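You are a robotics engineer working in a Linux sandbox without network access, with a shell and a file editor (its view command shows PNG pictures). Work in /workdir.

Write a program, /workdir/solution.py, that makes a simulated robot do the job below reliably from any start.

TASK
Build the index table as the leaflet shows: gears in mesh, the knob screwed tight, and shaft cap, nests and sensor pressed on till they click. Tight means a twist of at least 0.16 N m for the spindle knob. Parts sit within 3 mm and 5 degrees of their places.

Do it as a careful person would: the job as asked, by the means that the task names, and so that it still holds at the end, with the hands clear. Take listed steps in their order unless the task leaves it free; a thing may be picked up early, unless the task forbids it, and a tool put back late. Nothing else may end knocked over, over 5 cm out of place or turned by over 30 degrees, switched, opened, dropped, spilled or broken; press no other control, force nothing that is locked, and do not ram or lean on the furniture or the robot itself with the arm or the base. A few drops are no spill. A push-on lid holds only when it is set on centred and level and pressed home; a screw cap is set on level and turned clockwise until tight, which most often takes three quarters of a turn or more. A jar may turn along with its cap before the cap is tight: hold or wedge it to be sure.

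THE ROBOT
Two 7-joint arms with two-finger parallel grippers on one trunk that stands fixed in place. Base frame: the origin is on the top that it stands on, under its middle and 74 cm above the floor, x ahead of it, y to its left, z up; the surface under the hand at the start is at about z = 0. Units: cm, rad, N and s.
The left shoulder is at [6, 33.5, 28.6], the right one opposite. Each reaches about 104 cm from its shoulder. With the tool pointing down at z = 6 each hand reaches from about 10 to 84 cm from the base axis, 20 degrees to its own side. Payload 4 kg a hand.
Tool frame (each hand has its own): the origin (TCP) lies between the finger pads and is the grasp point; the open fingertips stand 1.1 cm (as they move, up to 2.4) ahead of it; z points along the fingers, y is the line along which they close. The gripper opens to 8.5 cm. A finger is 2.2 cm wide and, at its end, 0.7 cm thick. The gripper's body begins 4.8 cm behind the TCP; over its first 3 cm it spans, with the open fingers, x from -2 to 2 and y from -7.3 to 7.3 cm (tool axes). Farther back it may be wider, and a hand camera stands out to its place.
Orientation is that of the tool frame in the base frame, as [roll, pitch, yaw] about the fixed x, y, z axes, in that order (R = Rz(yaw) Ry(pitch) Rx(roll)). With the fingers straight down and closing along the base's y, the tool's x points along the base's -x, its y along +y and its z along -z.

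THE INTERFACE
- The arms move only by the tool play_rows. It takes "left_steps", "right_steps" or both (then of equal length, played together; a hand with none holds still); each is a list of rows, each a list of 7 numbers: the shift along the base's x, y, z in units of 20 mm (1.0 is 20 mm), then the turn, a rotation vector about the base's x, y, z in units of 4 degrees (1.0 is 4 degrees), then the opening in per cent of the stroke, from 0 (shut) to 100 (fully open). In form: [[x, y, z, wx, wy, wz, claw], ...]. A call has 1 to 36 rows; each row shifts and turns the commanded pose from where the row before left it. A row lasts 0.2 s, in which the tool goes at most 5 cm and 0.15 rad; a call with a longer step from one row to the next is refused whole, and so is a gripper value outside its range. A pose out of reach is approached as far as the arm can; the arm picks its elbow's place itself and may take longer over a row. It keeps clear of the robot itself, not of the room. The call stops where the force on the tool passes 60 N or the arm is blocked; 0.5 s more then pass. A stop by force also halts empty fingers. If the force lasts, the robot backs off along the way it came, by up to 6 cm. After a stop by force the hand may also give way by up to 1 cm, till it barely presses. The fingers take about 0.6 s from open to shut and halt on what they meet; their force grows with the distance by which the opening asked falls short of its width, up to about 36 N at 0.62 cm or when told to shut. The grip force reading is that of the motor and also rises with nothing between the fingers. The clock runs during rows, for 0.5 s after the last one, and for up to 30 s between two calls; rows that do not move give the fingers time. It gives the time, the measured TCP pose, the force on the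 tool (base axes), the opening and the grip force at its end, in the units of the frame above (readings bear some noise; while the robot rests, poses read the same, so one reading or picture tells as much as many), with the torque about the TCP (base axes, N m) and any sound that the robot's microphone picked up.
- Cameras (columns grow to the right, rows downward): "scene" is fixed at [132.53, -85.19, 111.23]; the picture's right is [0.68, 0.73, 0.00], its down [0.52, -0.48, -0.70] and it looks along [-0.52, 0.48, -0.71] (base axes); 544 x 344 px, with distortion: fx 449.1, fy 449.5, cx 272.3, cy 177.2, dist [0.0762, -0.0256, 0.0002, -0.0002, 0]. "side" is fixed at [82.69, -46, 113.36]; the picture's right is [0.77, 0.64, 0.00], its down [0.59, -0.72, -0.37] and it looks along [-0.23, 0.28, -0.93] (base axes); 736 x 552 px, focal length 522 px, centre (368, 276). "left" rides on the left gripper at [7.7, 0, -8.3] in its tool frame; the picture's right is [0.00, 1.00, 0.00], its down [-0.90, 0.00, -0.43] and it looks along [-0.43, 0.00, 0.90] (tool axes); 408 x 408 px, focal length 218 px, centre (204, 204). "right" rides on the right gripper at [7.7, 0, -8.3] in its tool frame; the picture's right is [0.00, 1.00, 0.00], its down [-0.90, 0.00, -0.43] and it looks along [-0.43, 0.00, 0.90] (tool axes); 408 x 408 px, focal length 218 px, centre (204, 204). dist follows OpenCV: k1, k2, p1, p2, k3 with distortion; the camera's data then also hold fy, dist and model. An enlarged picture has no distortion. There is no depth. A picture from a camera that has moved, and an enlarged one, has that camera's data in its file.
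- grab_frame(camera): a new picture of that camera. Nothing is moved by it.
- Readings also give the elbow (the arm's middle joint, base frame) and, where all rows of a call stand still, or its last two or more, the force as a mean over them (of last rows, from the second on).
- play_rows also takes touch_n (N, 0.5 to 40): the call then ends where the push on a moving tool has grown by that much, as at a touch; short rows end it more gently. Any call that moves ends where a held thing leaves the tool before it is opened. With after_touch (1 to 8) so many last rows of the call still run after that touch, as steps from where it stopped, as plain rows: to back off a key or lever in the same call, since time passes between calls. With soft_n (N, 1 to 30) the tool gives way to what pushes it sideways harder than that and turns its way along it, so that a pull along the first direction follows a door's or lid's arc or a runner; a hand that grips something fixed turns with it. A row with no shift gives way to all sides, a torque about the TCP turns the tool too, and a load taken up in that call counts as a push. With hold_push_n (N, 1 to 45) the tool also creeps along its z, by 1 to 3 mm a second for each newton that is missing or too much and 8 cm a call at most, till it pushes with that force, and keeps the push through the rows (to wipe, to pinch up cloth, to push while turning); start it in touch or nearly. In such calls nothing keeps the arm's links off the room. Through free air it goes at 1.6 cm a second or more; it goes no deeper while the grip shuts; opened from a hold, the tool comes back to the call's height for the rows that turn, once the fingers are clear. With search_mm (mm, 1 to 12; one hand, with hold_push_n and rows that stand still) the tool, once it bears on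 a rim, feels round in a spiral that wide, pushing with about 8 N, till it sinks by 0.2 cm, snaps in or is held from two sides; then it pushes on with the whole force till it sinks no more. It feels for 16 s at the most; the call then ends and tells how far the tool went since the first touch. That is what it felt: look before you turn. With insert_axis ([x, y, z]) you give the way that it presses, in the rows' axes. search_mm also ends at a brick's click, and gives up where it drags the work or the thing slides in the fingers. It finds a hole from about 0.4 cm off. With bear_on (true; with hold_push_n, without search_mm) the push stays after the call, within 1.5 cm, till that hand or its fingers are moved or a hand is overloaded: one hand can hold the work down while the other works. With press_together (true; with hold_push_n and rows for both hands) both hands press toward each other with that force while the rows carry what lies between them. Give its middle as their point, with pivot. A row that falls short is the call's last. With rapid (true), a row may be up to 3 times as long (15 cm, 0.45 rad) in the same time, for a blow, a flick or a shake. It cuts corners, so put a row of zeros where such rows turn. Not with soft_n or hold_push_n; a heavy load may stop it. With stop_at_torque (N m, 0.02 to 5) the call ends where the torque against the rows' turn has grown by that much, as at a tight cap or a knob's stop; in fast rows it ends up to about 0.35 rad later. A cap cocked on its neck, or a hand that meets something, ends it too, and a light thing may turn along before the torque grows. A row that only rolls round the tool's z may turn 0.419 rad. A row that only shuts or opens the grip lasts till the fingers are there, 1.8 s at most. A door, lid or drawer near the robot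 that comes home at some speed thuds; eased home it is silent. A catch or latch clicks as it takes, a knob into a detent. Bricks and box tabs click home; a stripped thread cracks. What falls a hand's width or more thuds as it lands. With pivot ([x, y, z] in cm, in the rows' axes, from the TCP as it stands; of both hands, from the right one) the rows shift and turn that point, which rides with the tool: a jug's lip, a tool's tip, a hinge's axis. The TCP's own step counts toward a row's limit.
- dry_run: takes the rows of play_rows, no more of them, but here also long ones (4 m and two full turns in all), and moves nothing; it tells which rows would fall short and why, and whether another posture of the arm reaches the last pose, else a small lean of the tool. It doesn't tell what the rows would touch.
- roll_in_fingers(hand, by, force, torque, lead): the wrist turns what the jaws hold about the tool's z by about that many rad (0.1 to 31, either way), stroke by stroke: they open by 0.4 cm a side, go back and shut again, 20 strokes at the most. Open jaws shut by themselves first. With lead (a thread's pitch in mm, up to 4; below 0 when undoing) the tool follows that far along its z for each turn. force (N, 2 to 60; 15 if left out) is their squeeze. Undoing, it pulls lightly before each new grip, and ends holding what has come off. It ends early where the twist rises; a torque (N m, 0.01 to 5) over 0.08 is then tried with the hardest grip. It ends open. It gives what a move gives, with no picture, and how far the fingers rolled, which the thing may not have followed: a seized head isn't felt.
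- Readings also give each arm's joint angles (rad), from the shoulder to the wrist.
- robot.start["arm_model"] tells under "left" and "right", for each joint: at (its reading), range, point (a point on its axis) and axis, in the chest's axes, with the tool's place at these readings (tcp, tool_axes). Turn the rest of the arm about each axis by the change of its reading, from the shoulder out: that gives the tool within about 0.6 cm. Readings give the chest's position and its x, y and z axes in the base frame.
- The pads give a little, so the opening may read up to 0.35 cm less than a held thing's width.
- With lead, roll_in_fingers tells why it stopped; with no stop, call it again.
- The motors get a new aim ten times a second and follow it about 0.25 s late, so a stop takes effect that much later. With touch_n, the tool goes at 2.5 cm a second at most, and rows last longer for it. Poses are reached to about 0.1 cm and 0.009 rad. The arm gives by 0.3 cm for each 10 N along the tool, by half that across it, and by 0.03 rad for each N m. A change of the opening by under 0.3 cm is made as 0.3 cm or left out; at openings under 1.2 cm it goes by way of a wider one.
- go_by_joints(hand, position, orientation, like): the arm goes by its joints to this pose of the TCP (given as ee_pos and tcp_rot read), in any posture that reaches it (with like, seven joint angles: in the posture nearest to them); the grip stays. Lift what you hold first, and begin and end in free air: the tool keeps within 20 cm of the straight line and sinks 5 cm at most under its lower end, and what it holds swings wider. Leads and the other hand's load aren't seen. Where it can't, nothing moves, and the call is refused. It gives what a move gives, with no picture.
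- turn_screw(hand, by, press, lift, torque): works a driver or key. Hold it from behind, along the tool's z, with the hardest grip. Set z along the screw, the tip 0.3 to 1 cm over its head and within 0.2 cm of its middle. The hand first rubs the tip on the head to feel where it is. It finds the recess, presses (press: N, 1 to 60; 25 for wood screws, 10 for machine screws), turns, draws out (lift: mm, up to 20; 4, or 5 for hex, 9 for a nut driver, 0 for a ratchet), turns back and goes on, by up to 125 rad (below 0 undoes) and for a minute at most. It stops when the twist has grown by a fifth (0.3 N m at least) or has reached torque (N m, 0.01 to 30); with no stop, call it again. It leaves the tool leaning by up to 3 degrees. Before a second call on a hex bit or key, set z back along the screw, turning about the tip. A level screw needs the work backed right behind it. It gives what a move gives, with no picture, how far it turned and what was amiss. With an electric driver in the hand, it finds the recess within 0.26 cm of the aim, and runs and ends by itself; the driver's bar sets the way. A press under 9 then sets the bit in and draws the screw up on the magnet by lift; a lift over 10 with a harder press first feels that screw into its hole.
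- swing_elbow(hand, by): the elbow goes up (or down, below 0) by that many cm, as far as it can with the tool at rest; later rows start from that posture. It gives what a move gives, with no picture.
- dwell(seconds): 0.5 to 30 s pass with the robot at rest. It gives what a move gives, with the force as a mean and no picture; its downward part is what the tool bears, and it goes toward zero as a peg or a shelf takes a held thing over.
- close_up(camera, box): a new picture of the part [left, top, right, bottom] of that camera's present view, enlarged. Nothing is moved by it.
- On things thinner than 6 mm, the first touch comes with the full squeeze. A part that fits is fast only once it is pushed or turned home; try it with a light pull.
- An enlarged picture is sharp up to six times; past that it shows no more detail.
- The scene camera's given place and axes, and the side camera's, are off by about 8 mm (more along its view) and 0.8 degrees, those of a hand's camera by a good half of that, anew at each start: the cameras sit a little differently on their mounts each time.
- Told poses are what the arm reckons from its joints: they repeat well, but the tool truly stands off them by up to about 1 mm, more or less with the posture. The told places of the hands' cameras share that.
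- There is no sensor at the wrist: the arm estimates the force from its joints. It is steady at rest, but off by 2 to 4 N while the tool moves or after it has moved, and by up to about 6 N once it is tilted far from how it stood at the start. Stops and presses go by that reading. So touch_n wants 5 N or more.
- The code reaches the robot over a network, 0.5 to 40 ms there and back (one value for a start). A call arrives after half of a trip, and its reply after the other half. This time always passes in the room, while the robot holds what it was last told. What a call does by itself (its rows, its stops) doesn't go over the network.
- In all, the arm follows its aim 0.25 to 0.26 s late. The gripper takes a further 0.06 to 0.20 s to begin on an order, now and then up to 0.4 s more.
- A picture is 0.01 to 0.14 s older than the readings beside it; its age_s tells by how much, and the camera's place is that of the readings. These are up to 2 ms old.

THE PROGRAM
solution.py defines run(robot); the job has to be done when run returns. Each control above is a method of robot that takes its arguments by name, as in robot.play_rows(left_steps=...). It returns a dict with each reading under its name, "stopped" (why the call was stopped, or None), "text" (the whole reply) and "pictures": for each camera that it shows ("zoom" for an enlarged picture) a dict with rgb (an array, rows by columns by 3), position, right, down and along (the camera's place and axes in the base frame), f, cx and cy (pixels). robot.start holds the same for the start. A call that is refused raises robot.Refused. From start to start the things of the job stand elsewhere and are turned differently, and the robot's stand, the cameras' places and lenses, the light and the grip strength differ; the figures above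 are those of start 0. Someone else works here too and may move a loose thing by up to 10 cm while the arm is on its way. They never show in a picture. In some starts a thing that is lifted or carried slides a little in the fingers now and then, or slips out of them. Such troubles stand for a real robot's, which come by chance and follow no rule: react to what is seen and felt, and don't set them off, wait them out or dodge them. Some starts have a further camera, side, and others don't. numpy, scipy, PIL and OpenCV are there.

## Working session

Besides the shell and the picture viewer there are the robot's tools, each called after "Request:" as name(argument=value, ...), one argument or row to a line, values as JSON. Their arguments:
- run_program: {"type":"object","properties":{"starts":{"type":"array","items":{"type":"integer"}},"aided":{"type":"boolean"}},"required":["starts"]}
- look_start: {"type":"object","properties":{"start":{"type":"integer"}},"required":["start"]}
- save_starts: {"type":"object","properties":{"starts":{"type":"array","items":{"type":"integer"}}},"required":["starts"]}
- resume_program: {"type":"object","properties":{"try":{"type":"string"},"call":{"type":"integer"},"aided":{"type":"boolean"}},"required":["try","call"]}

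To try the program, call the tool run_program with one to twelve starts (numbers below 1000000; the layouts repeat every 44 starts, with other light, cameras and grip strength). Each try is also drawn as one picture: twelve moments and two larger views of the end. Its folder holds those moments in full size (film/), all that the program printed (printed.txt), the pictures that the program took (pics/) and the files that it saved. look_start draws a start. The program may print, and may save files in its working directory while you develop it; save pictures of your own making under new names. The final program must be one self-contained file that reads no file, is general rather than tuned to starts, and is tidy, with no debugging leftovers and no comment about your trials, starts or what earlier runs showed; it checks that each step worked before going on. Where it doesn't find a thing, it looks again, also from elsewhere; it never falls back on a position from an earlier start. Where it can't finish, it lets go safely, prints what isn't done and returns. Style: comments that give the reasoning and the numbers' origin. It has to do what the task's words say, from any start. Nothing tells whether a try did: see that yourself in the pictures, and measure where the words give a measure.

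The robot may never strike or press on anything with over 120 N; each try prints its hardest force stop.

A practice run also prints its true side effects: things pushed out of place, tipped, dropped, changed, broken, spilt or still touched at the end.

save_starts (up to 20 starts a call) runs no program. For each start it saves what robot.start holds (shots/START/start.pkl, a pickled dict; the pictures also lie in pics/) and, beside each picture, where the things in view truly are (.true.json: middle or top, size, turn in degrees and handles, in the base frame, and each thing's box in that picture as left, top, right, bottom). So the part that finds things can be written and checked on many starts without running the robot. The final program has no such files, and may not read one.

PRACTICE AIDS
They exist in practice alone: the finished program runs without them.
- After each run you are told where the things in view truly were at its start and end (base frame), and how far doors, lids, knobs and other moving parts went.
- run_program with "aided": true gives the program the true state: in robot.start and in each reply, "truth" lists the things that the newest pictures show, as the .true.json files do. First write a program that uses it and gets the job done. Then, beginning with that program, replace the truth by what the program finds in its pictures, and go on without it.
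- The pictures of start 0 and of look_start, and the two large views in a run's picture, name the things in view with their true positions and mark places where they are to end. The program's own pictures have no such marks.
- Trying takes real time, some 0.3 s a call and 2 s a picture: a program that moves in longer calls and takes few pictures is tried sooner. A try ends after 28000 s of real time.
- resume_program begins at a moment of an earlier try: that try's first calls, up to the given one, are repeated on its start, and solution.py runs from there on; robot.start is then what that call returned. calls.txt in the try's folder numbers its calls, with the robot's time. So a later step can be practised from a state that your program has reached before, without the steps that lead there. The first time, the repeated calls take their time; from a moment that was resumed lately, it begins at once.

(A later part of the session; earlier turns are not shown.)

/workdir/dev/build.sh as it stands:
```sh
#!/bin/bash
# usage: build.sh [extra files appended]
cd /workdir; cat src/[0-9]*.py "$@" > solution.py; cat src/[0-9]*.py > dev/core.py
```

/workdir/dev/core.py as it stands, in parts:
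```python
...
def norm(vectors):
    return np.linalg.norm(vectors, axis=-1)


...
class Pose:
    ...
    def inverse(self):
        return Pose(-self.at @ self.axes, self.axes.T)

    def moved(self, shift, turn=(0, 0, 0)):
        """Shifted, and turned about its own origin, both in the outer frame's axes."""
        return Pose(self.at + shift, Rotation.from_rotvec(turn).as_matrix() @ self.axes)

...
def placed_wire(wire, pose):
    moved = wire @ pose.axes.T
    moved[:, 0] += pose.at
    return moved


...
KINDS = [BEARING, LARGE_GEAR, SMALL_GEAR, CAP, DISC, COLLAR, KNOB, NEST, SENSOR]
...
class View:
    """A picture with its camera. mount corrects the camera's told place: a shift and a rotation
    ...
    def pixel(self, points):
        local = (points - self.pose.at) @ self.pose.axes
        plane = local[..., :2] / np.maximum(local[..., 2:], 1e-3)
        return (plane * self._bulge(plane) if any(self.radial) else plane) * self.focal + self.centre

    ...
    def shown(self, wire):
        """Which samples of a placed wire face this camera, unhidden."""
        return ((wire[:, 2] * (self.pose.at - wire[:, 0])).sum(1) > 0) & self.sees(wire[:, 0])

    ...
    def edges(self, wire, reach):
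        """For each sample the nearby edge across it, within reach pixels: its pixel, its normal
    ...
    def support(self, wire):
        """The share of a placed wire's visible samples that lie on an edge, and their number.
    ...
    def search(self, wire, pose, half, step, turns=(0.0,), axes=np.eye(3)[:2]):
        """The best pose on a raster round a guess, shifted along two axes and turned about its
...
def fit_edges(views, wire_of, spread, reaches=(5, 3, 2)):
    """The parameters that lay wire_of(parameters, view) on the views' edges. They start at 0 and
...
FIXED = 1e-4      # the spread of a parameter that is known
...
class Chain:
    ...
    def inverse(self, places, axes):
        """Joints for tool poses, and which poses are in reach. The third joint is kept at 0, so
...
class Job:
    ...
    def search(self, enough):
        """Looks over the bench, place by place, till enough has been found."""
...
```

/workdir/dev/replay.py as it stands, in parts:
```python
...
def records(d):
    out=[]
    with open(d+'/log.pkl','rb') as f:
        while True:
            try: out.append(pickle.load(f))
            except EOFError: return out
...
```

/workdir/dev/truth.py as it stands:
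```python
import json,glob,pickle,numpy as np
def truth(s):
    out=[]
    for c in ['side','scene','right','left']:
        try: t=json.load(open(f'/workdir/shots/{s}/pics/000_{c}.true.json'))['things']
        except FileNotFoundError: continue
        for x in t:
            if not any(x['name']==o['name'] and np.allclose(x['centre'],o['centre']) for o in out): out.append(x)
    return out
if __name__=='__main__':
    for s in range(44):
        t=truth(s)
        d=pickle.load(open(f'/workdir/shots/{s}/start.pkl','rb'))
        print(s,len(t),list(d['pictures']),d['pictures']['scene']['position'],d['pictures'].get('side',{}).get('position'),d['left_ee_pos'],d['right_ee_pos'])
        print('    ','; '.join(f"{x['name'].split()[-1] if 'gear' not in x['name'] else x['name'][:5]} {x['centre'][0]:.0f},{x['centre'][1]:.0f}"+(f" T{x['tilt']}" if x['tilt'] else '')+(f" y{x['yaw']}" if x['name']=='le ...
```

```bash
cd /workdir; ls runs | tail -30; ls runs/011_start56; cat dev/sum.py dev/calls.py dev/pic.py dev/show.sh dev/replay.py dev/hold_data.py
```

```text
007_start0
007_start1
007_start2
008_start0
008_start1
008_start2
008_start3
008_start5
008_start6
008_start7
008_start8
009_start0
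009_start2
009_start33
009_start40
010_start26
010_start3
010_start4
011_start44
011_start52
011_start56
011_start57
011_start61
011_start64
011_start65
011_start69
011_start83
011_start84
012_start84
013_start84
calls.txt
dev.txt
film
film.png
log.pkl
pics
printed.txt
solution.py
"""sum.py RUNDIR... : the unusual lines of each try's dev.txt"""
import sys,re,os
for d in sys.argv[1:]:
    print('==',os.path.basename(d.rstrip('/')), open(d+'/printed.txt').read().replace('\n',' | ')[:200] if os.path.exists(d+'/printed.txt') else '')
    step='';last=None;n=0
    for l in open(d+'/dev.txt'):
        l=l.rstrip()
        if l.startswith('STEP'): step=l[5:]; continue
        if 'blob' in l or 'nearer' in l or 'changed by as much' in l and 'heard' not in l: continue
        if re.search(r'heard: snap$|torque asked for$|home True|down ',l): continue
        if 'hold #' in l:
            v=[float(x) for x in re.findall(r'-?\d+\.\d*',l.split('[',1)[1])]
            if max(map(abs,v[:3]))<.25 and max(map(abs,v[3:6]))<1.5: continue
        if 'inspect' in l and 'None' not in l:
            v=[float(x) for x in re.findall(r'-?\d+\.\d*',l.split('[',1)[1])]
            if max(map(abs,v[:3]))<.22: continue
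        if 'fingers rolled' in l and 'stopped' not in l: continue
        l=re.sub(r"\{.*?\}",'',l); l=re.sub(r'\s+',' ',l)
        print('  [%s]%s'%(step.replace('position ','').replace('spindle ',''),l[:int(os.environ.get('W',170))]))
import sys,numpy as np
from replay import records
np.set_printoptions(precision=2,suppress=True,linewidth=200)
L=records('../runs/'+sys.argv[1]); L=[x for x in L if not isinstance(x[2],str)]
for i in range(int(sys.argv[2]),int(sys.argv[3])+1):
    n,k,r=L[i]; s=k.get('hand') or k.get('camera') or ('left' if 'left_steps' in k else 'right'); rows=k.get(s+'_steps',[])
    print(i,n[:6],s[0],len(rows) or '',rows and round(rows[-1][6]) or '',r.get('time'),r.get(s+'_ee_pos'),r.get(s+'_tcp_rot'),r.get(s+'_finger_gap'),r.get(s+'_grip_force'),r.get(s+'_wrist_force'),(r['stopped'] or '')[:30])
"""pic.py RUN call... : writes the pictures of these calls to dev/p/"""
import sys,cv2,os,numpy as np
from replay import records,decode
L=[x for x in records('../runs/'+sys.argv[1]) if not isinstance(x[2],str)]; os.makedirs('p',exist_ok=True)
for i in map(int,sys.argv[2:]):
    for c,p in decode(L[i][2])['pictures'].items(): cv2.imwrite('p/%d.png'%i,(255*(p['rgb'][...,::-1]/255)**.7).astype(np.uint8))
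#!/bin/bash
# show.sh RUN : replays a run with its own solution, keeping the overlays in dev/draw_RUN
cd /workdir/dev; DRAWDIR=/workdir/dev/draw_$1 OMP_NUM_THREADS=1 python replay.py ../runs/$1 ../runs/$1/solution.py > /tmp/r_$1.txt 2>&1; tail -1 /tmp/r_$1.txt | cut -c1-150
"""replay.py RUNDIR : runs the current solution.py against a recorded try (pictures drawn to dev/draw)."""
import sys,os,pickle,cv2,runpy,shutil,numpy as np
def records(d):
    out=[]
    with open(d+'/log.pkl','rb') as f:
        while True:
            try: out.append(pickle.load(f))
            except EOFError: return out
def decode(r):
    r=dict(r); r['pictures']={c:{**p,'rgb':cv2.imdecode(p['rgb'],1)} for c,p in r['pictures'].items()}; return r
class End(BaseException): pass
class Robot:
    class Refused(Exception): pass
    def __init__(s,d): s.log=records(d); s.start=decode(s.log[0][2]); s.i=0
    def __getattr__(s,name):
        def f(**k):
            s.i+=1
            if s.i>=len(s.log): raise End('end of log')
            n,a,r=s.log[s.i]
            if n!=name: raise End(f'diverged at {s.i}: {name} instead of {n}')
            if isinstance(r,str): raise s.Refused(r)
            return decode(r)
        return f
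if __name__=='__main__':
    os.environ['REPLAY']='1'
    if 'NODRAW' not in os.environ:
        D=os.environ['DRAW']=os.environ.get('DRAWDIR','/workdir/dev/draw'); shutil.rmtree(D,True); os.makedirs(D)
    try: runpy.run_path(sys.argv[2] if len(sys.argv)>2 else '/workdir/solution.py')['run'](Robot(sys.argv[1]))
    except End as e: print(e)
"""Replays runs and stores the picture, tool pose and assumed hold of each in-hand check."""
import sys,os,pickle,runpy,numpy as np,io,contextlib
from replay import *
os.environ['REPLAY']='1'
for name in sys.argv[1:]:
    d='../runs/'+name; out=[]; G={'__name__':'x'}
    with contextlib.redirect_stdout(io.StringIO()):
        exec(open(d+'/solution.py').read(),G); old=G['Job'].check_hold; rb=Robot(d)
        def ch(self,arm):
            rec=dict(run=name,kind=arm.held.kind.name,tool=(arm.pose.at,arm.pose.axes),held=(arm.held.pose.at.copy(),arm.held.pose.axes.copy()),mount=arm.mount,balls=arm.chain.balls(arm.joints,G['hand_balls'](arm.gap))[0],call=G['_n'][0]+1,picture=rb.log[rb.i+1][2]['pictures']['zoom'])
            out.append(rec); old(self,arm)
        G['Job'].check_hold=ch
        try: G['run'](rb)
        except BaseException as e: pass
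    pickle.dump(out,open(f'hold_{name}.pkl','wb')); print(name,len(out),flush=True)
```

View /workdir/start0/pics/000_side.png

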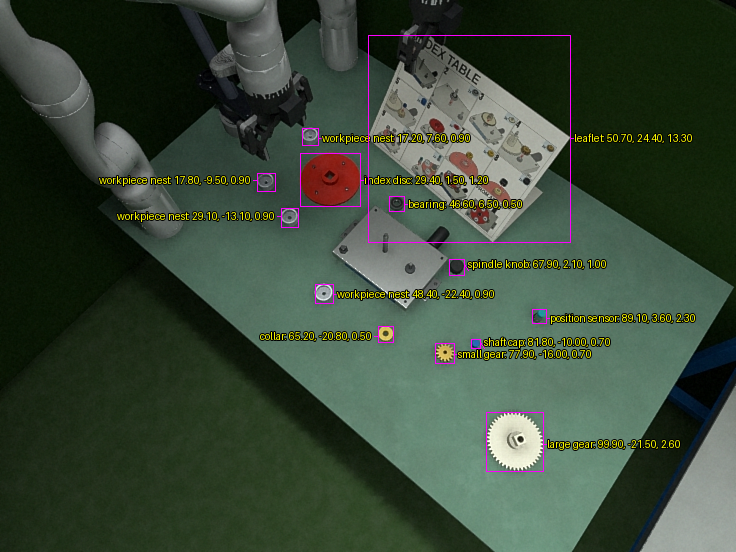

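```bash
cd /workdir; W=150 python dev/sum.py runs/011_start{44,52,57,65,83} | cut -c1-190 | head -120
```

```text
== 011_start44 not done: nest | real 1079 cpu 38 rss 216 | 
  [large gear t 148.7] TROUBLE the fingers didn't get the large gear
  [nest t 582.3] inspect None
  [nest t 607.5] inspect None
  [nest t 631.0] home False -0.48 [-5. 6.9 35.9] gap 3.92
  [nest t 631.0] TROUBLE the nest sits askew in the fingers
  [nest t 671.7] home False -0.48 [-5. 2.6 35.8] gap 3.92
  [nest t 671.7] TROUBLE the nest sits askew in the fingers
  [nest t 704.2] home False -0.50 [-3.7 5.4 37.1] gap 3.92
  [nest t 704.2] TROUBLE the nest sits askew in the fingers
  [nest t 736.5] home False -0.55 [-4.3 2.3 35.3] gap 3.92
  [nest t 736.5] TROUBLE the nest sits askew in the fingers
  [nest t 769.3] home False -0.48 [-4.2 5.9 36.2] gap 3.92
  [nest t 769.3] TROUBLE the nest sits askew in the fingers
  [nest t 801.9] home False -0.47 [-5.1 4.4 35.6] gap 3.92
  [nest t 801.9] TROUBLE the nest sits askew in the fingers
== 011_start52 not done: position sensor | real 1075 cpu 30 rss 217 | 
  [small gear t 159.3] #106 t=193.8 play_rows the left tool went since the first touch: [0.05, 0.12, -0.01] | stopped in row 3 (left hand): it sank and bears again, or is h
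  [small gear t 159.3] search -0.16 [-0.8 -1.3 -1. ] gap 3.93
  [shaft cap t 196.6] TROUBLE the shaft cap sits askew in the fingers
  [shaft cap t 220.9] TROUBLE the shaft cap sits askew in the fingers
  [shaft cap t 242.9] TROUBLE the shaft cap sits askew in the fingers
  [shaft cap t 265.2] #180 t=281.9 play_rows the left tool went since the first touch: [-0.09, 0.07, -0.64] | heard: snap | stopped in row 3 (left hand): it sank and bears
  [shaft cap t 265.2] search -0.10 [0. 0. 0.1] gap 1.82
  [collar t 309.3] #214 t=332.8 play_rows the left tool went since the first touch: [0.04, 0.12, 0.01] | stopped in row 3 (left hand): it sank and bears again, or is he
  [collar t 309.3] search -0.12 [-2. -1. 1.3] gap 3.17
  [nest t 640.5] inspect None
  [sensor t 668.4] TROUBLE the position sensor sits askew in the fingers
  [sensor t 704.5] TROUBLE the position sensor sits askew in the fingers
  [sensor t 739.3] TROUBLE the position sensor sits askew in the fingers
  [sensor t 773.6] TROUBLE the position sensor sits askew in the fingers
  [sensor t 808.0] TROUBLE the position sensor sits askew in the fingers
  [sensor t 842.6] TROUBLE the position sensor sits askew in the fingers
== 011_start57 not done: position sensor | real 1153 cpu 41 rss 216 | 
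  [nest t 700.5] inspect None
  [sensor t 749.5] TROUBLE the position sensor sits askew in the fingers
  [sensor t 792.4] TROUBLE the position sensor sits askew in the fingers
  [sensor t 837.3] TROUBLE the position sensor sits askew in the fingers
  [sensor t 882.4] TROUBLE the position sensor sits askew in the fingers
  [sensor t 928.2] TROUBLE the position sensor sits askew in the fingers
  [sensor t 973.5] TROUBLE the position sensor sits askew in the fingers
== 011_start65 real 770 cpu 34 rss 216 | 
  [large gear t 110.5] TROUBLE the fingers didn't get the large gear
  [nest t 487.6] inspect None
  [nest t 537.2] inspect None
  [sensor t 572.1] TROUBLE the position sensor sits askew in the fingers
  [sensor t 621.5] TROUBLE the position sensor sits askew in the fingers
  [sensor t 651.1] hold #305 left [ 0.05 -0.11 0.94] [ 0.17 -0.96 0. ] gap 1.8
== 011_start83 not done: position sensor | real 1608 cpu 81 rss 216 | 
  [large gear t 169.7] TROUBLE the large gear sits askew in the fingers
  [large gear t 206.3] TROUBLE the large gear sits askew in the fingers
  [small gear t 255.2] #163 t=280.2 play_rows the right tool went since the first touch: [0.05, -0.06, -0.02] | stopped in row 3 (right hand): it sank and bears again, or i
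  [small gear t 255.2] search -0.10 [-0.2 -0.2 -1.5] gap 3.92
  [nest t 756.9] #354 t=766.0 go_by_joints stopped (right hand): the held thing left the tool; the commanded pose is now the measured one
  [nest t 756.9] TROUBLE the right arm was stopped on its way: stopped (right hand): the held thing left the tool; the commanded pose is now the measured one
  [nest t 804.5] hold #390 right [-0.08 -0.01 -0.46] [ 0.02 -0.33 0. ] gap 3.92
  [nest t 804.5] home False -0.09 [ -1. -12.6 35.8] gap 3.92
  [nest t 804.5] home False -0.13 [ -0.1 -11.3 36. ] gap 3.92
  [nest t 804.5] home False -0.13 [ 0. -11.3 36.2] gap 3.92
  [nest t 804.5] TROUBLE the nest doesn't go home
  [sensor t 929.3] #466 t=954.8 go_by_joints heard: thud | stopped (left hand): the held thing left the tool; the commanded pose is now the measured one
  [sensor t 929.3] TROUBLE the left arm was stopped on its way: stopped (left hand): the held thing left the tool; the commanded pose is now the measured one
  [sensor t 956.8] TROUBLE the position sensor can't be found
  [sensor t 1012.0] TROUBLE the position sensor can't be found
  [sensor t 1066.7] REFUSED go_by_joints it found no way there; nothing moved
  [sensor t 1066.7] REFUSED go_by_joints it found no way there; nothing moved
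  [sensor t 1066.7] TROUBLE the position sensor can't be found
  [sensor t 1138.0] TROUBLE the position sensor can't be found
  [sensor t 1209.0] TROUBLE the position sensor can't be found
```

```bash
cd /workdir; grep -v blob runs/011_start56/dev.txt | cut -c1-200 | head -90
```

```text
STEP bearing t 73.1
  CHANGED the bearing was brought nearer
STEP bearing t 97.2
   hold #70 right [ 0.03 -0.02  0.02] [ 0.03  0.25 -0.  ] gap 3.48
   down 2.16 [-0.8  0.7  0.8] gap 3.48
   home True 2.16 [-0.8  0.7  0.8] gap 3.48
   inspect (array([-0.03, -0.03,  0.03]), np.float64(0.0))
STEP large gear t 132.0
   hold #86 right [-0.07 -0.01  0.11] [ 0.01  0.42 -0.07] gap 3.36
   down -0.07 [ 0.  -1.9  5. ] gap 3.36
   home True -0.07 [ 0.  -1.9  5. ] gap 3.36
   inspect (array([-0.01,  0.03, -0.19]), np.float64(0.1))
STEP small gear t 158.4
   hold #103 left [-0.07 -0.08  0.06] [0.12 0.07 0.  ] gap 3.92
   #105 t=189.0 play_rows {'touch_n': 7} stopped in row 13 (left hand): the force on the tool changed by as much as was asked; the commanded pose now lies on the row's line, as far along as the tool g
   down -0.10 [ 0.6 -0.5  1.1] gap 3.92
   home True -0.10 [ 0.6 -0.5  1.1] gap 3.92
   inspect (array([ 0.02, -0.02, -0.1 ]), np.float64(-0.3))
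STEP shaft cap t 191.8
   hold #119 left [-0.05 -0.04 -0.07] [-0.23 -0.56 -0.  ] gap 1.76
   #121 t=208.3 play_rows {'touch_n': 7} stopped in row 6 (left hand): the force on the tool changed by as much as was asked; the commanded pose now lies on the row's line, as far along as the tool go
   down 0.47 [-0.6  0.  -0.1] gap 1.76
   #122 t=210.4 play_rows {'hold_push_n': 28, 'insert_axis': [0, 0, -1]} heard: snap
   home True -0.31 [-5.5  0.5 29.1] gap 1.76
   inspect (array([-0.  , -0.06, -0.1 ]), np.float64(-0.0))
STEP index disc t 213.4
   hold #137 left [0.02 0.   0.05] [-0.11  0.05  0.49] gap 4.16
   down -0.12 [ 0.4 -0.6 -1. ] gap 4.16
   home True -0.12 [ 0.4 -0.6 -1. ] gap 4.16
   inspect (array([-0.08,  0.09, -0.16]), np.float64(0.5))
STEP collar t 237.8
   hold #153 left [ 0.04 -0.02 -0.03] [-0.32  0.24  0.  ] gap 3.08
   #155 t=257.1 play_rows {'touch_n': 7} stopped in row 13 (left hand): the force on the tool changed by as much as was asked; the commanded pose now lies on the row's line, as far along as the tool g
   down -0.07 [ 0.8 -0.5  0.6] gap 3.08
   home True -0.07 [ 0.8 -0.5  0.6] gap 3.08
   inspect (array([-0.06,  0.01, -0.06]), np.float64(0.0))
STEP spindle knob t 259.4
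   hold #169 left [ 0.05 -0.03 -0.02] [ 0.2  -0.02  0.  ] gap 3.2
   #171 t=274.2 play_rows {'touch_n': 7} stopped in row 5 (left hand): the force on the tool changed by as much as was asked; the commanded pose now lies on the row's line, as far along as the tool go
   down 0.82 [-0.4 -0.6  0.9] gap 3.2
   #172 t=343.0 roll_in_fingers {'hand': 'left', 'by': 20, 'force': 30, 'torque': 0.25, 'lead': 1.25} fingers rolled: 17.104 | strokes: 6
   #173 t=403.5 roll_in_fingers {'hand': 'left', 'by': 20, 'force': 30, 'torque': 0.25, 'lead': 1.25} fingers rolled: 12.566 | strokes: 5
   #174 t=457.4 roll_in_fingers {'hand': 'left', 'by': 20, 'force': 30, 'torque': 0.25, 'lead': 1.25} fingers rolled: 7.854 | strokes: 5 | stopped: the twist at the wrist rose to the torque asked for
   home True 0.39 [-0.5 -0.7 -0.6] gap 4.8
   inspect (array([ 0.05, -0.01,  0.08]), np.float64(-0.0))
STEP nest t 459.4
   hold #189 left [ 0.01 -0.06 -0.01] [0.   0.06 0.  ] gap 4.0
   down -0.17 [-0.7 -1.3  4.9] gap 4.0
   #192 t=483.9 play_rows {'hold_push_n': 28, 'insert_axis': [0, 0, -1]} heard: snap
   home True -0.49 [-4.3 -1.2 28.1] gap 4.0
   inspect (array([-0.03,  0.1 , -0.04]), np.float64(0.5))
STEP nest t 487.2
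   hold #206 left [ 0.04 -0.03 -0.07] [-0.21  0.25  0.  ] gap 3.96
   down -0.11 [ 0.2 -0.2  4.7] gap 3.96
   #209 t=508.1 play_rows {'hold_push_n': 28, 'insert_axis': [0, 0, -1]} heard: snap
   home True -0.43 [-3.7  1.1 27.5] gap 3.96
   inspect (array([-0.  , -0.04, -0.07]), np.float64(0.5))
STEP nest t 511.4
   #224 t=533.2 play_rows {'touch_n': 6} stopped in row 9 (left hand): the force on the tool changed by as much as was asked; the commanded pose now lies on the row's line, as far along as the tool go
  CHANGED the nest was brought nearer
STEP nest t 535.6
   hold #240 right [ 0.01  0.   -0.01] [ 0.03  0.14 -0.  ] gap 3.96
   #242 t=567.9 play_rows {'touch_n': 7} stopped in row 7 (right hand): the force on the tool changed by as much as was asked; the commanded pose now lies on the row's line, as far along as the tool g
   down 0.04 [ 0.  -0.1  4.6] gap 3.96
   #243 t=570.0 play_rows {'hold_push_n': 28, 'insert_axis': [0, 0, -1]} heard: snap
   home True -0.46 [-2.3 -9.6 26.9] gap 3.92
   inspect (array([ 0.07,  0.06, -0.07]), np.float64(0.5))
STEP nest t 573.7
   #259 t=601.6 play_rows {'touch_n': 6} stopped in row 9 (left hand): the force on the tool changed by as much as was asked; the commanded pose now lies on the row's line, as far along as the tool go
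  CHANGED the nest was brought nearer
STEP nest t 604.0
  TROUBLE the fingers didn't get the nest
STEP nest t 627.4
   hold #291 right [-0.04 -0.03  0.  ] [-0.03  0.02 -0.  ] gap 3.96
   #293 t=657.0 play_rows {'touch_n': 7} stopped in row 7 (right hand): the force on the tool changed by as much as was asked; the commanded pose now lies on the row's line, as far along as the tool g
   down 0.12 [-1.2  0.1  0.4] gap 3.96
   #294 t=659.2 play_rows {'hold_push_n': 28, 'insert_axis': [0, 0, -1]} heard: snap
   home True -0.42 [-3.6 -5.9 28.5] gap 3.96
   inspect None
STEP position sensor t 662.6
   hold #308 right [-0.08 -0.02  0.1 ] [-0.22  0.11 -0.  ] gap 1.8
   down 0.18 [-1.2 -1.8  5.7] gap 1.8
   #311 t=690.0 play_rows {'hold_push_n': 28, 'insert_axis': [0, 0, -1]} heard: snap
   home True -0.50 [-3.1 -7.5 22.1] gap 1.8
   inspect (array([-0.  ,  0.01,  0.07]), np.float64(-0.0))
```

```bash
cd /workdir; dev/build.sh; cd dev; cat > h1.py <<'EOF'
import sys,glob,pickle,cv2,numpy as np
from core import *
np.set_printoptions(precision=2,suppress=True,linewidth=200)
K={k.name:k for k in KINDS}
def load():
    R=[]
    for f in sorted(glob.glob('hold_0*.pkl')): R+=pickle.load(open(f,'rb'))
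    return R
def mk(r):
    p={**r['picture'],'rgb':cv2.imdecode(r['picture']['rgb'],1)}
    return View(p,r['mount'],r['balls'],(),np.array([-.25,-.16])),Pose(*r['tool']),Pose(*r['held']),K[r['kind']]
def draw(view,wire,text,g=.55):
    im=(255*(view.rgb[:,:,::-1]/255.)**g).astype(np.uint8).copy()
    w=wire[view.shown(wire)]
    if len(w):
        px,_,found=view.edges(w,4); ok=found&(norm(px-view.pixel(w[:,0]))<1)
        for u,o in zip(view.pixel(w[:,0]),ok): cv2.circle(im,(int(u[0]*16),int(u[1]*16)),22,(0,255,0) if o else (255,0,255),-1,cv2.LINE_AA,4)
    cv2.putText(im,text,(3,400),0,0.6,(0,255,255),2); return im
if __name__=='__main__':
    R=load(); ims=[]
    for i,r in enumerate(R):
        view,tool,held,kind=mk(r)
        found = tool.inverse() * view.search(kind.wire, tool * held, 0.8, 0.05, axes=tool.axes.T[::2])
        spread = (0.2, 0.05, 0.1, 0.005, 0.05, 0.1 if kind.period else FIXED)
        change = fit_edges([view], lambda v, _: placed_wire(kind.wire, tool * found.moved(v[:3], v[3:])), spread)
        found = found.moved(change[:3], change[3:])
        s=view.support(placed_wire(kind.wire, tool * found))
        r['s']=s[0]
        if s[0]<0.62: print(i,r['run'],r['kind'],'%.2f'%s[0],s[1],found.at-held.at); ims.append((r['run']+r['kind'],draw(view,placed_wire(kind.wire,tool*found),'%d %.2f'%(i,s[0]))))
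    for k in K: print(k,np.sort([r['s'] for r in R if r['kind']==k]))
    seen={}
    sel=[]
    for n,im in ims:
        seen[n]=seen.get(n,0)+1
        if seen[n]<=(2 if '83' in n or '65' in n else 1): sel.append(cv2.resize(im,(306,306),interpolation=cv2.INTER_AREA))
    sel=sel[:15]
    while len(sel)%5: sel.append(0*sel[0])
    cv2.imwrite('a.png',np.vstack([np.hstack(sel[i:i+5]) for i in range(0,len(sel),5)]))
EOF
OMP_NUM_THREADS=1 python h1.py
```

```text
6 010_start3 spindle knob 0.54 71 [ 0.03  0.03 -0.07]
7 010_start3 spindle knob 0.51 67 [ 0.22  0.03 -0.16]
8 010_start3 spindle knob 0.54 71 [ 0.06  0.03 -0.01]
9 010_start3 spindle knob 0.58 71 [ 0.02  0.   -0.02]
10 010_start3 spindle knob 0.58 71 [ 0.1   0.04 -0.07]
17 011_start44 spindle knob 0.57 69 [ 0.05 -0.   -0.01]
22 011_start44 nest 0.25 104 [0.24 0.02 0.08]
24 011_start44 nest 0.26 104 [ 0.28 -0.01  0.13]
26 011_start44 nest 0.22 104 [0.07 0.02 0.27]
28 011_start44 nest 0.26 104 [-0.03 -0.03  0.36]
30 011_start44 nest 0.21 104 [-0.11 -0.    0.6 ]
32 011_start44 nest 0.36 104 [ 0.14 -0.01  0.1 ]
36 011_start52 shaft cap 0.58 48 [-0.03 -0.04  0.03]
37 011_start52 shaft cap 0.52 48 [-0.01 -0.01 -0.03]
38 011_start52 shaft cap 0.51 47 [-0.05 -0.01 -0.03]
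42 011_start52 spindle knob 0.43 65 [0.01 0.02 0.04]
47 011_start52 position sensor 0.54 54 [-0.04 -0.01  0.03]
48 011_start52 position sensor 0.54 56 [-0.06  0.03  0.07]
49 011_start52 position sensor 0.55 56 [-0.01  0.02  0.07]
50 011_start52 position sensor 0.52 56 [ 0.   -0.01  0.07]
51 011_start52 position sensor 0.54 56 [-0.01 -0.05  0.05]
52 011_start52 position sensor 0.51 51 [-0.04 -0.    0.04]
59 011_start56 spindle knob 0.51 71 [ 0.05 -0.03 -0.02]
76 011_start57 position sensor 0.58 55 [ 0.07 -0.04 -0.01]
77 011_start57 position sensor 0.52 54 [ 0.06 -0.04  0.04]
78 011_start57 position sensor 0.53 53 [ 0.04 -0.    0.04]
79 011_start57 position sensor 0.41 54 [-0.17  0.01  0.25]
80 011_start57 position sensor 0.57 53 [ 0.07 -0.02  0.01]
81 011_start57 position sensor 0.54 52 [ 0.03 -0.03  0.07]
93 011_start61 position sensor 0.60 55 [-0.04  0.02  0.1 ]
117 011_start65 position sensor 0.44 59 [-0.07 -0.03  0.27]
118 011_start65 position sensor 0.45 53 [-0.23 -0.07  0.23]
126 011_start69 spindle knob 0.49 69 [-0.06  0.03  0.07]
131 011_start69 position sensor 0.49 59 [0.05 0.01 0.03]
132 011_start69 position sensor 0.61 59 [ 0.07 -0.01  0.05]
134 011_start83 large gear 0.49 215 [-0.39  0.04  0.3 ]
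135 011_start83 large gear 0.50 217 [0.1  0.03 0.12]
bearing [0.77 0.87 0.88 0.89 0.9  0.9  0.91 0.92 0.92 0.93 0.96]
large gear [0.49 0.5  0.67 0.7  0.72 0.73 0.73 0.74 0.74 0.74 0.76 0.76 0.78]
small gear [0.77 0.86 0.87 0.87 0.88 0.88 0.88 0.93 0.98 0.98 0.98]
shaft cap [0.51 0.52 0.58 0.62 0.64 0.65 0.67 0.68 0.68 0.7  0.71 0.71 0.81]
index disc [0.83 0.85 0.86 0.87 0.87 0.87 0.88 0.89 0.92 0.94]
collar [0.76 0.79 0.79 0.79 0.79 0.79 0.82 0.82 0.83 0.91]
spindle knob [0.43 0.49 0.51 0.51 0.54 0.54 0.57 0.58 0.58 0.63 0.63 0.65 0.66 0.7 ]
nest [0.21 0.22 0.25 0.26 0.26 0.36 0.75 0.77 0.77 0.78 0.78 0.78 0.78 0.78 0.79 0.79 0.79 0.8  0.8  0.8  0.8  0.8  0.8  0.8  0.8  0.8  0.81 0.81 0.81 0.81 0.81 0.81 0.82 0.82 0.83 0.83 0.84 0.84 0.84
 0.85 0.85 0.85 0.85 0.86 0.86 0.87 0.88 0.89 0.89 0.91]
position sensor [0.41 0.44 0.45 0.49 0.51 0.52 0.52 0.53 0.54 0.54 0.54 0.54 0.55 0.57 0.58 0.6  0.61 0.64 0.64 0.7 ]
```

View /workdir/dev/a.png

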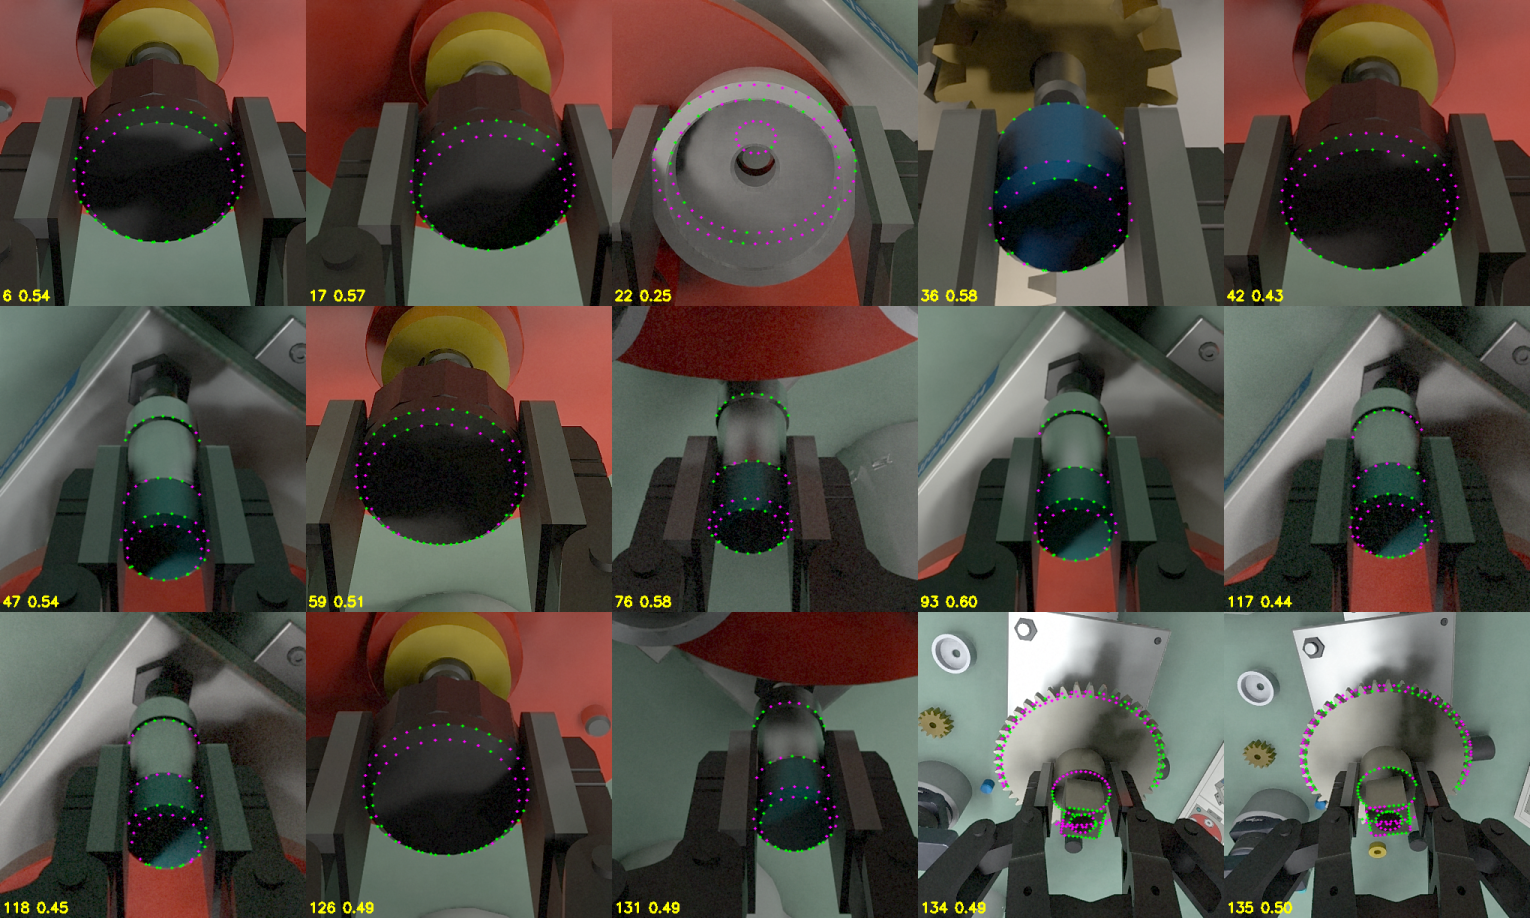

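```bash
cd /workdir; python - <<'EOF'
import glob,re,collections
D=collections.defaultdict(list)
for f in sorted(glob.glob('runs/01[01]*/dev.txt')):
    k=None
    L=open(f).read().split('\n')
    for i,l in enumerate(L):
        if l.startswith('STEP'): k=l[5:].split(' t ')[0]
        m=re.match(r'   down (\S+) \[(.*)\]',l)
        if m:
            nxt=' '.join(L[i+1:i+5])
            D[k].append((float(m[1]),'T' if 'touch_n' in L[i-1] else '', 'S' if 'search_mm' in L[i+1] or 'since the first touch' in L[i+1] else '', 'F' if 'home False' in nxt else ''))
for k,v in D.items(): print(k,' '.join('%.2f%s%s%s'%x for x in sorted(v)))
EOF
cat runs/011_start44/printed.txt; sed -n 1,60p dev/x4.py; cat dev/x4m.py | cut -c1-200 | head; cat dev/fake.py
```

```text
bearing 2.08 2.09 2.09 2.12 2.13 2.13 2.16 2.17 2.17 2.18
large gear -0.12T -0.11T -0.10 -0.09T -0.08 -0.08T -0.07 -0.05 -0.04T -0.03T
small gear -0.15 -0.11 -0.10T -0.09 -0.01 -0.01T 0.00 1.95TS 2.00TS 2.02TS
shaft cap 0.03 0.03T 0.04T 0.06T 0.47T 0.52T 0.53T 0.54T 0.59TS
index disc -0.17T -0.16 -0.16T -0.15 -0.15 -0.13 -0.12 -0.12 -0.11
collar -0.11 -0.10 -0.08 -0.08T -0.07T -0.07T -0.05 -0.00T 0.91TS
spindle knob 0.70T 0.77T 0.78T 0.79T 0.82T 0.83T 0.83T 0.83T 0.85T
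nest -0.17 -0.11 -0.11 -0.11 -0.10 -0.10 -0.09 -0.08 -0.08 -0.07 -0.07 -0.07 -0.06 -0.06 -0.06 -0.05 -0.05 -0.05 -0.05 -0.04 -0.03 -0.03 -0.02 -0.02 0.01 0.02T 0.02T 0.02T 0.02TF 0.04T 0.04T 0.04TF 0.08F 0.11T 0.12T 0.24T 0.26T 0.37TF 0.43TF 0.45TF 0.47T 0.47TF 0.48TF 0.49TF
position sensor 0.12 0.18 0.19T 0.21T 0.23T
not done: nest
real 1079 cpu 38 rss 216


np.set_printoptions(precision=1, suppress=True, linewidth=200)
def run(robot):
    import pickle
    start = dict(robot.start); start['arm_model'] = pickle.load(open('/workdir/dev/model84.pkl','rb'))[0] if False else MODEL
    robot.start.update(start)
    link = Link(robot); arms = [Arm(link, s) for s in ('left', 'right')]; arms[0].other, arms[1].other = arms[1], arms[0]
    out = []; F = open('dev.txt', 'w')
    def probe(arm, name, centre, direction, heading, lean, gap, far=17, z=0.25):
        d = np.array([np.cos(direction), np.sin(direction), 0]); axes = fingers_down(heading, lean); dip = 1.1 * np.sin(lean)
        def tool(r): return Pose(np.array([*centre, 0]) + r * d + dip * np.cross(axes[:, 1], UP) + (z + abs(dip)) * UP - tip_ahead(1.8) * axes[:, 2], axes)
        radii = far - 0.4 * np.arange(30)
        poses = [Pose(tool(far).at + 6 * UP, axes)] + [tool(r) for r in radii]; rows, last = [], arm.pose
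        for p in poses:
            rows.append([*map(float, (p.at - last.at) / 2), *map(float, np.degrees(Rotation.from_matrix(p.axes @ last.axes.T).as_rotvec()) / 4), 100 * gap / 8.5]); last = p
        t = robot.dry_run(**{arm.side + '_steps': rows})['text']
        m = re.search(r'short: row ([\d, ]+)', t); bad = set(map(int, re.findall(r'\d+', m.group(1)))) if m else set(); k = max([j for j in range(1, 32) if j not in bad] + [0]) - 1; k = min(k, 29)
        q, ok = arm.chain.inverse(tool(radii[max(k, 0)]).at, axes); B = arm.chain.balls(q, hand_balls(gap))[0]
        o = np.vstack([TRUNK, arm.other.balls()]); dist = between(B, o)[COLUMN:]; own = between(B[FOREARM:], B[:COLUMN - 1])
        print(name, arm.side, 'dir %.0f head %.0f lean %.2f gap %.1f z %.0f: k %d r %.1f' % (np.degrees(direction), np.degrees(heading - direction), lean, gap, z, k, radii[max(k, 0)]), ok[0], 'oth %.1f ball %d own %.1f ball %d' % (dist.min(), dist.argmin() + COLUMN - 22, own.min(), own.argmin() + FOREARM - 22), (re.findall(r'would meet ([^;]*)', t) or [''])[0], file=F, flush=True)
        out.append(t)
    L, Rr = arms
    for d in (0.3, -0.3):
      for lean in (0, 0.32, 0.5, 0.7):
        for z in (0.25, 4, 9):
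            probe(L, 'col', (6, -33.5), d, np.pi + 0.18, lean, 2.9, far=15, z=z)
    for h in (0.5, 0.9, -0.5):
        for lean in (0.3, 0.6):
            probe(L, 'col', (6, -33.5), -0.32, np.pi + h, lean, 2.9, far=15)
    for h in (0, -0.5, -1.0):
      for lean in (0.6, 0.8):
        probe(Rr, 'own', (6, -33.5), -0.32, np.pi - 0.32 + h, lean, 2.9, far=15)

MODEL = {'left': {'at': [0.76027, 0.59149, 0.05096, 0.74683, -0.0295, 1.8045, 2.41711], 'range': [[-3.05433, 3.05433], [-2.19911, 2.19911], [-3.05433, 3.05433], [0.03491, 2.53073], [-3.05433, 3.05433]
"""Kinematic stand-in: planning only, vision replaced by the truth."""
import sys,pickle,time,numpy as np,core
from core import *
from truth import truth
plates=pickle.load(open('/workdir/dev/plates.pkl','rb'))
np.set_printoptions(precision=1,suppress=True)
notes=[]; core.log=lambda *a: notes.append(' '.join(map(str,a))) if a[0].strip() in('CHANGED','TROUBLE') else None
class Fake:
    class Refused(Exception): pass
    def __init__(s,n):
        s.start=pickle.load(open(f'/workdir/shots/{n}/start.pkl','rb')); s.now=dict(s.start); s.ch={h:Chain(s.start,h) for h in('left','right')}; s.legs=0
    def set(s,h,q):
        p,R=s.ch[h].forward(q); s.now.update({h+'_ee_pos':p[0],h+'_tcp_rot':Rotation.from_matrix(R[0]).as_euler('xyz'),h+'_joint angles':q,'stopped':None}); return s.now
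    def go_by_joints(s,hand,position,orientation,like):
        s.now['time']+=1+np.abs(np.array(like)-s.now[hand+'_joint angles']).max()/.42; s.legs+=1; return s.set(hand,np.array(like))
    def play_rows(s,**k):
        h='left' if 'left_steps' in k else 'right'; P=Pose(np.array(s.now[h+'_ee_pos']),Rotation.from_euler('xyz',s.now[h+'_tcp_rot']).as_matrix())
        for r in k[h+'_steps']:
            assert norm(np.array(r[:3]))*2<=5; P=P.moved(np.array(r[:3])*2,np.radians(r[3:6])*4)
        a=s.job.arms[h=='right']; s.now[h+'_finger_gap']=r[6]*.085 or s.width; s.now['time']+=.5+.2*len(k[h+'_steps']); s.now['stopped']=None; s.now['text']='heard: snap'*('hold_push_n' in k)
        if norm(P.at-s.now[h+'_ee_pos'])<1e-6: return s.now
        q,ok=s.ch[h].inverse(P.at,P.axes)
        if not ok[0]: notes.append('line out of reach')
        return s.set(h,q[0])
    def roll_in_fingers(s,**k): return {**s.now,'stopped':'torque asked for'}
class V:
    def __getattr__(s,n): return lambda *a,**k: None
def one(n):
    r=Fake(n); job=r.job=Job(r); T=truth(n); notes.clear()
    lf=[x for x in T if x['name']=='leaflet'][0]
    yaw=np.round(plates[n][1]/(np.pi/4))*np.pi/4; at=plates[n][0]+(0,.6,0)*np.array(yaw==0)
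    core.find_plate=lambda v:(Pose.flat(*at[:2],0,yaw),1); core.find_leaflet=lambda v,p:(Pose.flat(*lf['centre'][:2],0,np.radians(lf['yaw'])),1)
    def cal(arm):
        for p in core.calibration_stands(arm): arm.travel(p)
        arm.plate=arm.bench.plate
    core.calibrate=cal
    def search(e):
        job.bench.loose=[Part(k,Pose.flat(*x['centre'][:2],0,np.radians(x['yaw']))) for x in T for k in KINDS if k.name in x['name']]; return True
    job.search=search; core.take_stock=lambda a:None; Arm.zoom=lambda *a:V(); core.shows_colour=lambda *a:True
    def mp(v,k,g,h): r.width=k.width; return g,1
    core.match_part=mp; job.check_hold=lambda a:None; job.inspect=lambda a,s:s.pose
    t=time.process_time()
    try: job.build()
    except Trouble as e: notes.append('FATAL '+str(e))
    print(n,len(job.bench.built),'sim %.0f legs %d cpu %.0f'%(r.now['time'],r.legs,time.process_time()-t),'moved',sum('nearer' in x for x in notes),sorted(set(x for x in notes if 'nearer' not in x)),flush=True)
for n in sys.argv[1:]: one(int(n))
```

```bash
cd /workdir; grep -h -i "reach" runs/01[01]*/dev.txt | sed 's/.*play_rows//' | cut -c1-330 | sort | uniq -c | sort -rn | head -5; grep -h "heard" runs/01[01]*/dev.txt | grep -o "heard: [^|]*" | sort | uniq -c; python - <<'EOF'
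import sys; sys.path.insert(0,'dev')
from replay import records
L=records('runs/011_start56'); r=[x for x in L if x[0]=='roll_in_fingers'][-1][2]; print(list(r.keys())); print(r['fingers rolled'] if 'fingers rolled' in r else None)
EOF
```

```text
      6  {} left hand out of reach, approached as far as the arm can: row 1 (row 1: the arm would meet the robot's body; short by 1.2 cm and 0.0 rad)
      6  {'touch_n': 10} left hand out of reach, approached as far as the arm can: row 1 (row 1: the arm would meet the robot's body; short by 0.4 cm and 0.0 rad)
      3  {} left hand out of reach, approached as far as the arm can: row 2 (row 2: the arm would meet the other arm; short by 1.8 cm and 0.0 rad)
      1  {} left hand out of reach, approached as far as the arm can: row 2 (row 2: the arm would meet the other arm; short by 1.7 cm and 0.0 rad)
      1  {} left hand out of reach, approached as far as the arm can: row 2 (row 2: the arm would meet the other arm; short by 1.5 cm and 0.0 rad)
     55 heard: snap
      1 heard: snap 
      1 heard: thud 
['stopped', 'text', 'time', 'left_ee_pos', 'left_tcp_rot', 'left_wrist_force', 'left_mean force', 'left_ft_torque', 'left_finger_gap', 'left_grip_force', 'left_joint angles', 'left_elbow', 'right_ee_pos', 'right_tcp_rot', 'right_wrist_force', 'right_mean force', 'right_ft_torque', 'right_finger_gap', 'right_grip_force', 'right_joint angles', 'right_elbow', 'chest position', 'chest axes', 'fingers rolled', 'strokes', 'pictures']
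7.854
```

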